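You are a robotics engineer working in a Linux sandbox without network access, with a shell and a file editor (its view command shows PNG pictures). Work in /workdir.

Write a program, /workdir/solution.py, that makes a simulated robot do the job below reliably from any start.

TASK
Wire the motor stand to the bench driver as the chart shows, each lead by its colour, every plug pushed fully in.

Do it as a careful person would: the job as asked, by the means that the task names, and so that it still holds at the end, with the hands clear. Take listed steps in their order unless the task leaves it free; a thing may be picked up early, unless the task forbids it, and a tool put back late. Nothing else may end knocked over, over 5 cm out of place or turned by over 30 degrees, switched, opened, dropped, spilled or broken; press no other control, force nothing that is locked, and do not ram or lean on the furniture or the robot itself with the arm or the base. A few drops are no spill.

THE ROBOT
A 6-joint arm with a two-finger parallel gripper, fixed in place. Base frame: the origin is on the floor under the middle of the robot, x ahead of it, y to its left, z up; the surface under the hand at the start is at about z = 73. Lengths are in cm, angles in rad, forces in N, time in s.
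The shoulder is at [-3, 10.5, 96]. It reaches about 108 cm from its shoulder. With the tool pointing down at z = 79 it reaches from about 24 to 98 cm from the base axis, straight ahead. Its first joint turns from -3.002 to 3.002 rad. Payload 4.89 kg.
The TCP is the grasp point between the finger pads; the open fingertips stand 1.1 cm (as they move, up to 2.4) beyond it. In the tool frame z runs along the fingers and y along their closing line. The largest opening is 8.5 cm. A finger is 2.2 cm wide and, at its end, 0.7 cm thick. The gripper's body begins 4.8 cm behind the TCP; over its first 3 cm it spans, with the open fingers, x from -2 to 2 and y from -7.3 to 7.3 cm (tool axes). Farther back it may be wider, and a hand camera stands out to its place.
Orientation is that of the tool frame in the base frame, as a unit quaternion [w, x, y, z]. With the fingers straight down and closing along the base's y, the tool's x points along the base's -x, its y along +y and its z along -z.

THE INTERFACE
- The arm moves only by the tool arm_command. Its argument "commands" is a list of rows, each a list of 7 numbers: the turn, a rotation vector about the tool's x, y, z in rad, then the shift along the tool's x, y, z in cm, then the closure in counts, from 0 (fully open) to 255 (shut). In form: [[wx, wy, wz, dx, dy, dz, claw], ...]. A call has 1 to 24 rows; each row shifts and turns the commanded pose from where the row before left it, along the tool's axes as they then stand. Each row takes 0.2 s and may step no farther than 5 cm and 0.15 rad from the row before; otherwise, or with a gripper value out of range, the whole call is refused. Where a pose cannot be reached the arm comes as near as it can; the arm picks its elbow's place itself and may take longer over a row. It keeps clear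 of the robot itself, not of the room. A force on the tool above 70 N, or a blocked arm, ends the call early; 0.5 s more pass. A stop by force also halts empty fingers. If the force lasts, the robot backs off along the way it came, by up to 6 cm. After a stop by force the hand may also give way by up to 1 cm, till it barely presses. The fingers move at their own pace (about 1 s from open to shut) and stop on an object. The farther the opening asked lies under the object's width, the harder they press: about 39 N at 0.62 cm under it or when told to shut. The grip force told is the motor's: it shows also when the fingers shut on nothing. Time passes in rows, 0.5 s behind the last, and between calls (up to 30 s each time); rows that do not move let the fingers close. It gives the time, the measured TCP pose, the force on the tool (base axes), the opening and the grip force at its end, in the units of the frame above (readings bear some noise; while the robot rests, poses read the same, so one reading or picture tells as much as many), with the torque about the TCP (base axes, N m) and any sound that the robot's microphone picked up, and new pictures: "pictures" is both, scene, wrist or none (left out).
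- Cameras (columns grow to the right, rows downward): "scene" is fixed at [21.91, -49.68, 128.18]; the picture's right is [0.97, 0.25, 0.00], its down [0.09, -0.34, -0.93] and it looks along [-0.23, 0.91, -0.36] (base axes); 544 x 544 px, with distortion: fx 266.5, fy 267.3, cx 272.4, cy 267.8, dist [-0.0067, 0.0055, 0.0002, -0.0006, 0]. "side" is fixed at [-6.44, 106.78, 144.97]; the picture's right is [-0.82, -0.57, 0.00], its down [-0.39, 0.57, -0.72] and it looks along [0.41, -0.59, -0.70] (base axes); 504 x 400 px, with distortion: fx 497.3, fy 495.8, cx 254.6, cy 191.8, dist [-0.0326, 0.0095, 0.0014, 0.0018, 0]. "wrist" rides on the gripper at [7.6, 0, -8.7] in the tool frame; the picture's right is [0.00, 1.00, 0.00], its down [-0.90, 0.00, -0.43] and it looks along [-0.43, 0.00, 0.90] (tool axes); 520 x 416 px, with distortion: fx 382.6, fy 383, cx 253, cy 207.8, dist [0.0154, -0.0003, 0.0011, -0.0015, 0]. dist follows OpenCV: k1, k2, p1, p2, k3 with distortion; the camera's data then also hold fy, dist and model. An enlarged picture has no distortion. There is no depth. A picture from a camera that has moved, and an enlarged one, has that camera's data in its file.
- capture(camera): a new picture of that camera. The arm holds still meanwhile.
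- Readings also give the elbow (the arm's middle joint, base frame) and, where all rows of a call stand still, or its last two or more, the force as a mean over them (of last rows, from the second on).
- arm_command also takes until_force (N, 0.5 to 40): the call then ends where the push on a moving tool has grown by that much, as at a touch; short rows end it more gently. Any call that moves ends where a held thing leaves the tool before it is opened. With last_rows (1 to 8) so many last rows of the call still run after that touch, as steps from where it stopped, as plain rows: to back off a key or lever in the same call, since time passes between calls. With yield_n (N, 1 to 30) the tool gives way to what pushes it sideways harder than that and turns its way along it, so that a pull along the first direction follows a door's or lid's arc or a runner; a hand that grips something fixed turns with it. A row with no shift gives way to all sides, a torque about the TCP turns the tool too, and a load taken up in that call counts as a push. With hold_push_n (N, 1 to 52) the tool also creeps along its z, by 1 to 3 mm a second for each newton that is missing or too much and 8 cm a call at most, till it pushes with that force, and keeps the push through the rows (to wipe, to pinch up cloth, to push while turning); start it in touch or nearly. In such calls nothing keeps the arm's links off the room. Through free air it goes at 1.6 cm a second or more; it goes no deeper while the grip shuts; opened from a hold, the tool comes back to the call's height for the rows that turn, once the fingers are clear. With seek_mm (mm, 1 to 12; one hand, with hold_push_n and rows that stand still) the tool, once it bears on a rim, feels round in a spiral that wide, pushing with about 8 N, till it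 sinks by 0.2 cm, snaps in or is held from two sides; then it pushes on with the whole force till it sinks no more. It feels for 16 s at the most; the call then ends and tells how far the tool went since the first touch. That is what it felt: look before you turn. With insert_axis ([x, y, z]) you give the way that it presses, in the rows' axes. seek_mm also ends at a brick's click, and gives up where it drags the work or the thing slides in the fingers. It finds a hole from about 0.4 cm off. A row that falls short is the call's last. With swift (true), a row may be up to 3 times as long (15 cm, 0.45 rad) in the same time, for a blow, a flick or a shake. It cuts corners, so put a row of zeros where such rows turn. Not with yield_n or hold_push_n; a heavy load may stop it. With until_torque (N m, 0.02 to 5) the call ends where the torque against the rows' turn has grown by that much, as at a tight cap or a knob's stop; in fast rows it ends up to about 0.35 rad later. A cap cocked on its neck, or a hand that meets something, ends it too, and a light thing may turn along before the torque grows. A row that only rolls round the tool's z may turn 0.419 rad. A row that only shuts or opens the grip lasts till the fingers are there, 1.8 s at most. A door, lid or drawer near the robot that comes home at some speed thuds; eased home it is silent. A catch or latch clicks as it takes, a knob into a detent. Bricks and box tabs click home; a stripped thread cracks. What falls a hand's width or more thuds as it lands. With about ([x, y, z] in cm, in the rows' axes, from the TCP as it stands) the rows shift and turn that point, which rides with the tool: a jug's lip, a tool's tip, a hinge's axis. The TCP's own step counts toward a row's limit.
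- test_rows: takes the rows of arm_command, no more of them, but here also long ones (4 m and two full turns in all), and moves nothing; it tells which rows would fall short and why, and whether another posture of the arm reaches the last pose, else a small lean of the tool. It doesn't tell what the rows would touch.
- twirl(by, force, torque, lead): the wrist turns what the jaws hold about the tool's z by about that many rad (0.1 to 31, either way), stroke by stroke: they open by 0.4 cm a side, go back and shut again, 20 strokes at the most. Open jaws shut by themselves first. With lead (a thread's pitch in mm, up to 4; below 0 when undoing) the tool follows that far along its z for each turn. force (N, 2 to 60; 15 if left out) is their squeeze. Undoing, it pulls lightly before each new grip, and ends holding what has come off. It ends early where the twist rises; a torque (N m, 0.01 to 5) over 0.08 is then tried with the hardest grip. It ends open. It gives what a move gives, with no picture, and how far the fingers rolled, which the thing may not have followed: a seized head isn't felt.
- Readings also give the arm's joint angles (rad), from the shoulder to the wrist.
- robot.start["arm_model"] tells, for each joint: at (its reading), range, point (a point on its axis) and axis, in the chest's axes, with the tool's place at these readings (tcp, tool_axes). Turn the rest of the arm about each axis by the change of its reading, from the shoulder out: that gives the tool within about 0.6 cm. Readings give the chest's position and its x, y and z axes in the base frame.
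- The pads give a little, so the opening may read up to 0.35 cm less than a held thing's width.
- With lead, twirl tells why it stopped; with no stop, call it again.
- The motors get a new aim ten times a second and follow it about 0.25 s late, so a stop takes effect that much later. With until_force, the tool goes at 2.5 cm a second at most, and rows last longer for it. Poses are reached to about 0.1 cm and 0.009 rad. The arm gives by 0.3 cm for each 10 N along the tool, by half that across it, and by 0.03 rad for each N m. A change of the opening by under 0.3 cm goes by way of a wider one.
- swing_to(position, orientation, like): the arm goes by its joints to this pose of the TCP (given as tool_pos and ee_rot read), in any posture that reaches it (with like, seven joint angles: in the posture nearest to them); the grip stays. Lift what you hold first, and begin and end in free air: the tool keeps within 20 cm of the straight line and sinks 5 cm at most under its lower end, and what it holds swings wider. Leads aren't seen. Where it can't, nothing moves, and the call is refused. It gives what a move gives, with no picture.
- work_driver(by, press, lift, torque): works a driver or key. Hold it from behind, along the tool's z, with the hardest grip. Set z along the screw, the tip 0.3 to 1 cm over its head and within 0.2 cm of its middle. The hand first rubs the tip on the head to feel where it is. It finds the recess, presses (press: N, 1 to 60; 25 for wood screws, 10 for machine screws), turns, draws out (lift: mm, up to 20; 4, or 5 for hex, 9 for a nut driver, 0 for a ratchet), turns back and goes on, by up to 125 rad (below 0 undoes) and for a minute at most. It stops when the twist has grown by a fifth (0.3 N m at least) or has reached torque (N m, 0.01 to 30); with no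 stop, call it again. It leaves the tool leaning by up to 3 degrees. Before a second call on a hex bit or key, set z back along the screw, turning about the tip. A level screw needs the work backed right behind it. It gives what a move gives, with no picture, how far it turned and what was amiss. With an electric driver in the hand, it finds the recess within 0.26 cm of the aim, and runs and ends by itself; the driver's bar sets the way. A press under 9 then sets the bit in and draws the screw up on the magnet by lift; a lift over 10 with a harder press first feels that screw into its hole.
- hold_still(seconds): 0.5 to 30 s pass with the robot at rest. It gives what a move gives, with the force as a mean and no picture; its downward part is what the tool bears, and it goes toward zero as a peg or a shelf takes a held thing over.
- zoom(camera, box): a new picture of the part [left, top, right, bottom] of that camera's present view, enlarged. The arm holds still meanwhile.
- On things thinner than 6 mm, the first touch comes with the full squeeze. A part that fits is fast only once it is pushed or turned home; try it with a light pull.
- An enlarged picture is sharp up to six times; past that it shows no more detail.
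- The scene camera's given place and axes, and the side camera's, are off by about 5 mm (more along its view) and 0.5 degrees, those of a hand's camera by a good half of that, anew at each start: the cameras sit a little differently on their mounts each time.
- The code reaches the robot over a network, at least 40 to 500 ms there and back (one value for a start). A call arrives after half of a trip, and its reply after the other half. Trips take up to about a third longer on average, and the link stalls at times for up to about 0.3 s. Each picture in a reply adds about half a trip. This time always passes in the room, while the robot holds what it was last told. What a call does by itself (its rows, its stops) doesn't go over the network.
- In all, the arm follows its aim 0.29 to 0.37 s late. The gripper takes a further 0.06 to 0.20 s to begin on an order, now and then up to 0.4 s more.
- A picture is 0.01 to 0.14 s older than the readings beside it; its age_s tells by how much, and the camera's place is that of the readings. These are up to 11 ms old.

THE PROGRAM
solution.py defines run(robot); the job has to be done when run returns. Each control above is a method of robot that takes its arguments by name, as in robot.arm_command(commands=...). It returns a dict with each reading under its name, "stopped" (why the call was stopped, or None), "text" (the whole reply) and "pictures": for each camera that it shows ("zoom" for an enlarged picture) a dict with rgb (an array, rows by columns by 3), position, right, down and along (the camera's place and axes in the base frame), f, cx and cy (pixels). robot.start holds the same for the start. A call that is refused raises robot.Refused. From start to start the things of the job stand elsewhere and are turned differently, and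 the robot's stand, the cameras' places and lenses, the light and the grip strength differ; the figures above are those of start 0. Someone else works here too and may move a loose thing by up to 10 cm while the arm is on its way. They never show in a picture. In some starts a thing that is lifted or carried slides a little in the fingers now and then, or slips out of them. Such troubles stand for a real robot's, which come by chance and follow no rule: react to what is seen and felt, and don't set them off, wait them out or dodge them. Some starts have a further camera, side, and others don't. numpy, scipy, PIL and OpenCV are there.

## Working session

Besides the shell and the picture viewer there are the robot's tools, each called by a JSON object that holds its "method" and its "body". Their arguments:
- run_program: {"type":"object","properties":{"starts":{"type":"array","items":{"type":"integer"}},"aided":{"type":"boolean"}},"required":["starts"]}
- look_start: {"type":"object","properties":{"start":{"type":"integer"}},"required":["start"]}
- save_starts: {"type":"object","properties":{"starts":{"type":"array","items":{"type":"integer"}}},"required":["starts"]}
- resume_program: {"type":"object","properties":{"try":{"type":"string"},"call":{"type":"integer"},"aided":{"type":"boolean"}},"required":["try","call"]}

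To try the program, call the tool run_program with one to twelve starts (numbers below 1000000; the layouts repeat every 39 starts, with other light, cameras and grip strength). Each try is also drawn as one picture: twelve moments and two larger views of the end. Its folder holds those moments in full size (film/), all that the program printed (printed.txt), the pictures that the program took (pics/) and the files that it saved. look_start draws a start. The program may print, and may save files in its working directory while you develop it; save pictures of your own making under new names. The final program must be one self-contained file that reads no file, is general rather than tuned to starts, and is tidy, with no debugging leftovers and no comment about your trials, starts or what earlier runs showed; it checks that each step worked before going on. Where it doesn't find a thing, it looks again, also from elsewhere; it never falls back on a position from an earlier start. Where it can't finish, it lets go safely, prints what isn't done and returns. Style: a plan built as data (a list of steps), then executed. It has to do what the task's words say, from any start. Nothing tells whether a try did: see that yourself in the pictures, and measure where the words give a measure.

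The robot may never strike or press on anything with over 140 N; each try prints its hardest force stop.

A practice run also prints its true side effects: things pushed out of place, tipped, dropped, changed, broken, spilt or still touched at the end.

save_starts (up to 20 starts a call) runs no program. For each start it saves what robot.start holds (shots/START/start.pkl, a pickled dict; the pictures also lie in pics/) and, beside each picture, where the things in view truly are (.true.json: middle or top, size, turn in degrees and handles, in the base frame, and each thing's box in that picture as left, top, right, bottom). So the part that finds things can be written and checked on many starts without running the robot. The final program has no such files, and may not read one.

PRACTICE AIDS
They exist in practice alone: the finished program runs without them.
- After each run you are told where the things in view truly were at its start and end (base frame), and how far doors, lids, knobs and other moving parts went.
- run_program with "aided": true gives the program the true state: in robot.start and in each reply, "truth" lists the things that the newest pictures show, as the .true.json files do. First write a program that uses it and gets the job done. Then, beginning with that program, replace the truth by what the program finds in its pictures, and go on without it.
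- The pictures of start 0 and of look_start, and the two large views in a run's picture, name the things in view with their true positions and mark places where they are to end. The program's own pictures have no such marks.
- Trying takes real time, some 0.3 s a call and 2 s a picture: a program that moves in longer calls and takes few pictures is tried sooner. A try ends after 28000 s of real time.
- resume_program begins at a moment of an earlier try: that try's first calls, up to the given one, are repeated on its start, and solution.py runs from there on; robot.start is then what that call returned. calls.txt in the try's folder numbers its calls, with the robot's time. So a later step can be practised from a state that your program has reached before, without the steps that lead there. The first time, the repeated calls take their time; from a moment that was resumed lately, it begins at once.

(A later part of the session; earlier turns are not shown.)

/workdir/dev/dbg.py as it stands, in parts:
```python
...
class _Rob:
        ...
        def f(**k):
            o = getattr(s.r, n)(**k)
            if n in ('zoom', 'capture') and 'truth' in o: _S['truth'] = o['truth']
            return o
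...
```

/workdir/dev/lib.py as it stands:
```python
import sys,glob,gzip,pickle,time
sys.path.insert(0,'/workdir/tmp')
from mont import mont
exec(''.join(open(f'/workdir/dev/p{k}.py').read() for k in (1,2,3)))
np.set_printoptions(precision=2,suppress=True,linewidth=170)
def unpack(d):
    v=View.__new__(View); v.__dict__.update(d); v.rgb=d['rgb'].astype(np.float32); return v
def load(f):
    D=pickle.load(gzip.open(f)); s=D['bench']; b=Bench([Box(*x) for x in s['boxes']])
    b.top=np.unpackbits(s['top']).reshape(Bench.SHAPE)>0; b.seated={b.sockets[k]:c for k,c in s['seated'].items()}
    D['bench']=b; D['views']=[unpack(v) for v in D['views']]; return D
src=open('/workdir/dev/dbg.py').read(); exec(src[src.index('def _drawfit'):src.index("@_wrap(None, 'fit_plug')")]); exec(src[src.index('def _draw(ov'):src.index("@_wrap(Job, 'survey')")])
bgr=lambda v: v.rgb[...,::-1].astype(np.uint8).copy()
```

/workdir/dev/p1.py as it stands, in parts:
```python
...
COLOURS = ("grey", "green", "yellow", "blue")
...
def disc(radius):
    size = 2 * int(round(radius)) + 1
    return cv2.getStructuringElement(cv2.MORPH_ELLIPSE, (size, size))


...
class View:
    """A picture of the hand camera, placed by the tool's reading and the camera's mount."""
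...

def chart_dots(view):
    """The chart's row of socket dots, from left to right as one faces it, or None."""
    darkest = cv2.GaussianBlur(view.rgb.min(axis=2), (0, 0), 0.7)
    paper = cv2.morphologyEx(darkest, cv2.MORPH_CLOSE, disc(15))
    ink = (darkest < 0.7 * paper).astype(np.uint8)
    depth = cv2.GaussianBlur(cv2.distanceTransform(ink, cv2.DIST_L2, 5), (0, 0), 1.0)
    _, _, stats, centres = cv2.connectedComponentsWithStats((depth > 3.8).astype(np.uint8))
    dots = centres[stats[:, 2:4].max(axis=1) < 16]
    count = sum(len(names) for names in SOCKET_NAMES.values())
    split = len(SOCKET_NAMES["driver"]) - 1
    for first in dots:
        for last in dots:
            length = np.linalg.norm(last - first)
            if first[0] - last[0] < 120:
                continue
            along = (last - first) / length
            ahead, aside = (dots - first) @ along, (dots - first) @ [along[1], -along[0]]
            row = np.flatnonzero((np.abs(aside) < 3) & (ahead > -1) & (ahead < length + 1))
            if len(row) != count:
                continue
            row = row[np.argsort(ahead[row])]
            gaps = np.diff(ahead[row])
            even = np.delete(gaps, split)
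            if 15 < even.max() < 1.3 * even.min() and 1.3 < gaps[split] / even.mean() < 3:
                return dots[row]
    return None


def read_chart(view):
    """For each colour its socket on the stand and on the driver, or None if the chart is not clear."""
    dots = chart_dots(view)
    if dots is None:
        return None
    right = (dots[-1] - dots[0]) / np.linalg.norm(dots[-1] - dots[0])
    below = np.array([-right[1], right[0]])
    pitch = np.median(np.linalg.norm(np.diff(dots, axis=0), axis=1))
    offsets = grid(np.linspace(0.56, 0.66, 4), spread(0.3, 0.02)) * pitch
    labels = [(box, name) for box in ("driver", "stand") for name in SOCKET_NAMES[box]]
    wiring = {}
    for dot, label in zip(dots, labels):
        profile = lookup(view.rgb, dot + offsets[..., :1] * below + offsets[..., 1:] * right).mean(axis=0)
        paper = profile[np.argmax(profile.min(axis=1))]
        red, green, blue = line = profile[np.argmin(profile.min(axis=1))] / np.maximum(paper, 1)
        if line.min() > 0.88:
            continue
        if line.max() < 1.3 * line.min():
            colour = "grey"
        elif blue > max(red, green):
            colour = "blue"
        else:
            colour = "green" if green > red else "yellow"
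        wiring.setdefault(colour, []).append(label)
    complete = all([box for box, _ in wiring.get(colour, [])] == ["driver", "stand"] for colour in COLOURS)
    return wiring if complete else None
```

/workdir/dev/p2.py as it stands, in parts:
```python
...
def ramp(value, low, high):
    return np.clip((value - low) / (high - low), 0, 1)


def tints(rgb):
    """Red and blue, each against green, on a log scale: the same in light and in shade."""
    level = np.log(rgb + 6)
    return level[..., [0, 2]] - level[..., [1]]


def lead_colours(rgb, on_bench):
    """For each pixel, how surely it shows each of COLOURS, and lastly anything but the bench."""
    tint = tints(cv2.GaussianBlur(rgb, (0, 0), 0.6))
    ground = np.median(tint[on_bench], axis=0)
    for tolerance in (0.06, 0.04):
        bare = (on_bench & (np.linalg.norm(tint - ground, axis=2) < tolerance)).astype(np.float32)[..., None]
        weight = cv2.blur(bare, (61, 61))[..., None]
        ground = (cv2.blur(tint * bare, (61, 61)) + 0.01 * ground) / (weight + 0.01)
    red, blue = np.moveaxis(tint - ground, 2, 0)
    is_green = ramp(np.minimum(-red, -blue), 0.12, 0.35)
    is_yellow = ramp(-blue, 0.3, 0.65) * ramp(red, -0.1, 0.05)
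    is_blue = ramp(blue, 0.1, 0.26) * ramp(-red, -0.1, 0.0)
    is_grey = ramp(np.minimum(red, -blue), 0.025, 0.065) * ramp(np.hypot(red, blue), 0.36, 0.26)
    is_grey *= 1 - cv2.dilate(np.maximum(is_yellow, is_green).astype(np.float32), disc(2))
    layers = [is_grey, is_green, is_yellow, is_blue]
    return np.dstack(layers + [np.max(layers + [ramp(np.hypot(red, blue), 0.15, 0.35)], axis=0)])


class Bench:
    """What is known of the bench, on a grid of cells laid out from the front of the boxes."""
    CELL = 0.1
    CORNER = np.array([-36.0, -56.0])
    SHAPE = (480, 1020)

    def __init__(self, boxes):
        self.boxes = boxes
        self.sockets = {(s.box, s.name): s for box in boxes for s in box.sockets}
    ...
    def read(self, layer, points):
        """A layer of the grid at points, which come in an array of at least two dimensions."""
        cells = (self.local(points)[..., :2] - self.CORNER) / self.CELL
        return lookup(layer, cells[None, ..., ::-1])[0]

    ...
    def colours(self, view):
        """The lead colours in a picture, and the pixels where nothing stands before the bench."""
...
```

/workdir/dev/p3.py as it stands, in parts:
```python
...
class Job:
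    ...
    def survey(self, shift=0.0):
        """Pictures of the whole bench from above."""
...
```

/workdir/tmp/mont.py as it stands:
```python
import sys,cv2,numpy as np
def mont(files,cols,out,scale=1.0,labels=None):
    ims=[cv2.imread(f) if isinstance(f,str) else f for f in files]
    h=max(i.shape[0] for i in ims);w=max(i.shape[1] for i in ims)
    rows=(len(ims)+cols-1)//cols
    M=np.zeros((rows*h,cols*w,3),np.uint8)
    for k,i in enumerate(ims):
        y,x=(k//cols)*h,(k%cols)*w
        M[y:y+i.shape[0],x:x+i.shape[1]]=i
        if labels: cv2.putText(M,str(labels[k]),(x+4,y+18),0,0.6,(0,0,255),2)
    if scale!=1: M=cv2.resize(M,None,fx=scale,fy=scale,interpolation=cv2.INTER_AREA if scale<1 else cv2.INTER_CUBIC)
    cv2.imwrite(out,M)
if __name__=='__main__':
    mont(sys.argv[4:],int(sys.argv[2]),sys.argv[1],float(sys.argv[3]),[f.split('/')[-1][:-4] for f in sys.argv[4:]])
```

```bash
cd /workdir/dev; python3 - <<'EOF'
s=open('p2.py').read()
a=s.index('def lead_colours('); b=s.index('class Bench:')
s=s[:a]+'''def lead_colours(rgb, on_bench):
    """For each pixel, how surely it shows each of COLOURS, and lastly anything but the bench."""
    rgb = cv2.GaussianBlur(rgb, (0, 0), 0.6)
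    tint, clipped = tints(rgb), rgb > 248
    sound = on_bench & ~clipped.any(axis=2)
    ground = np.median(tint[sound if sound.sum() > 0.15 * on_bench.sum() else on_bench], axis=0)
    for tolerance in (0.06, 0.04):
        bare = (sound & (np.linalg.norm(tint - ground, axis=2) < tolerance)).astype(np.float32)[..., None]
        weight = cv2.blur(bare, (61, 61))[..., None]
        ground = (cv2.blur(tint * bare, (61, 61)) + 0.01 * ground) / (weight + 0.01)
    red, blue = np.moveaxis(tint - ground, 2, 0)
    # A clipped channel may be brighter than it reads, so it is no sign of a lead.
    red = np.where(clipped[..., 1], np.minimum(red, 0), red)
    blue = np.where(clipped[..., 2], np.maximum(blue, -np.maximum(red, 0)), blue)
    is_green = ramp(np.minimum(-red, -blue), 0.12, 0.35)
    is_yellow = ramp(-blue, 0.3, 0.55) * ramp(red, -0.14, -0.02)
    is_blue = ramp(blue, 0.1, 0.26) * ramp(-red, 0.0, 0.1)
    is_grey = ramp(np.minimum(red, -1.5 * blue), 0.03, 0.07) * ramp(np.hypot(red, blue), 0.38, 0.3)
    is_grey *= ramp(2.2 * red + blue, -0.04, 0.02)
    is_grey *= 1 - cv2.dilate(ramp(-blue, 0.33, 0.45).astype(np.float32), disc(2))
    layers = [is_grey, is_green, is_yellow, is_blue]
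    return np.dstack(layers + [np.max(layers + [ramp(np.hypot(red, blue), 0.15, 0.35)], axis=0)])


'''+s[b:]
open('p2.py','w').write(s)
s=open('p1.py').read()
s=s.replace('def chart_dots(view):','def chart_dots(view, faintest):').replace('darkest < 0.7 * paper','darkest < faintest * paper')
s=s.replace('''    dots = chart_dots(view)
    if dots is None:
        return None
''','''    rows = (chart_dots(view, faintest) for faintest in (0.7, 0.8, 0.88, 0.6))
    dots = next((row for row in rows if row is not None), None)
    if dots is None:
        return None
''')
open('p1.py','w').write(s)
EOF
cat >> lib.py <<'EOF'
def jview(f):
    import json
    J=json.load(open(f[:-4]+'.json')); J['rgb']=cv2.imread(f)[...,::-1]; far=np.array(J['position'])+np.array([[0,0,-.2],[0,.001,-.2],[.001,0,-.2]])+5*np.array(J['down'])
    return View(J,np.array(J['position']),np.zeros(6),[far,far])
def paint(L):
    pal=np.array([[255,255,255],[0,200,0],[0,220,255],[255,80,0]],np.float32)
    I=40+L[...,4:]*np.array([0,0,110]); return np.clip(I*(1-L[...,:4].max(2,keepdims=True))+L[...,:4]@pal,0,255).astype(np.uint8)
EOF
cat > t10.py <<'EOF'
from lib import *
print(read_chart(jview(sorted(glob.glob('../runs/013_start24/pics/*.png'))[-1])))
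ims=[]
b=load('../runs/013_start0/survey.pkz')['bench']
for n in('027','025','218','347','356','358'):
    v=jview(f'../runs/012_start0/pics/{n}_zoom.png'); ims+=[bgr(v),paint(b.colours(v)[0])]
for k,w,i in((2,'survey',0),(2,'survey',1),(16,'survey',0),(16,'close',0),(2,'close',1),(30,'survey',0),(30,'close',1),(36,'survey',1),(20,'survey',1)):
    D=load(f'../runs/013_start{k}/{w}.pkz'); v=D['views'][i]; ims+=[bgr(v),paint(D['bench'].colours(v)[0])]
mont(ims,6,'../tmp/m1.png',0.62)
EOF
python3 t10.py
```

```text
{'yellow': [('driver', 'U'), ('stand', 'B')], 'blue': [('driver', 'V'), ('stand', 'C')], 'green': [('driver', 'W'), ('stand', 'A')], 'grey': [('driver', 'ANGLE'), ('stand', 'ANGLE')]}
```

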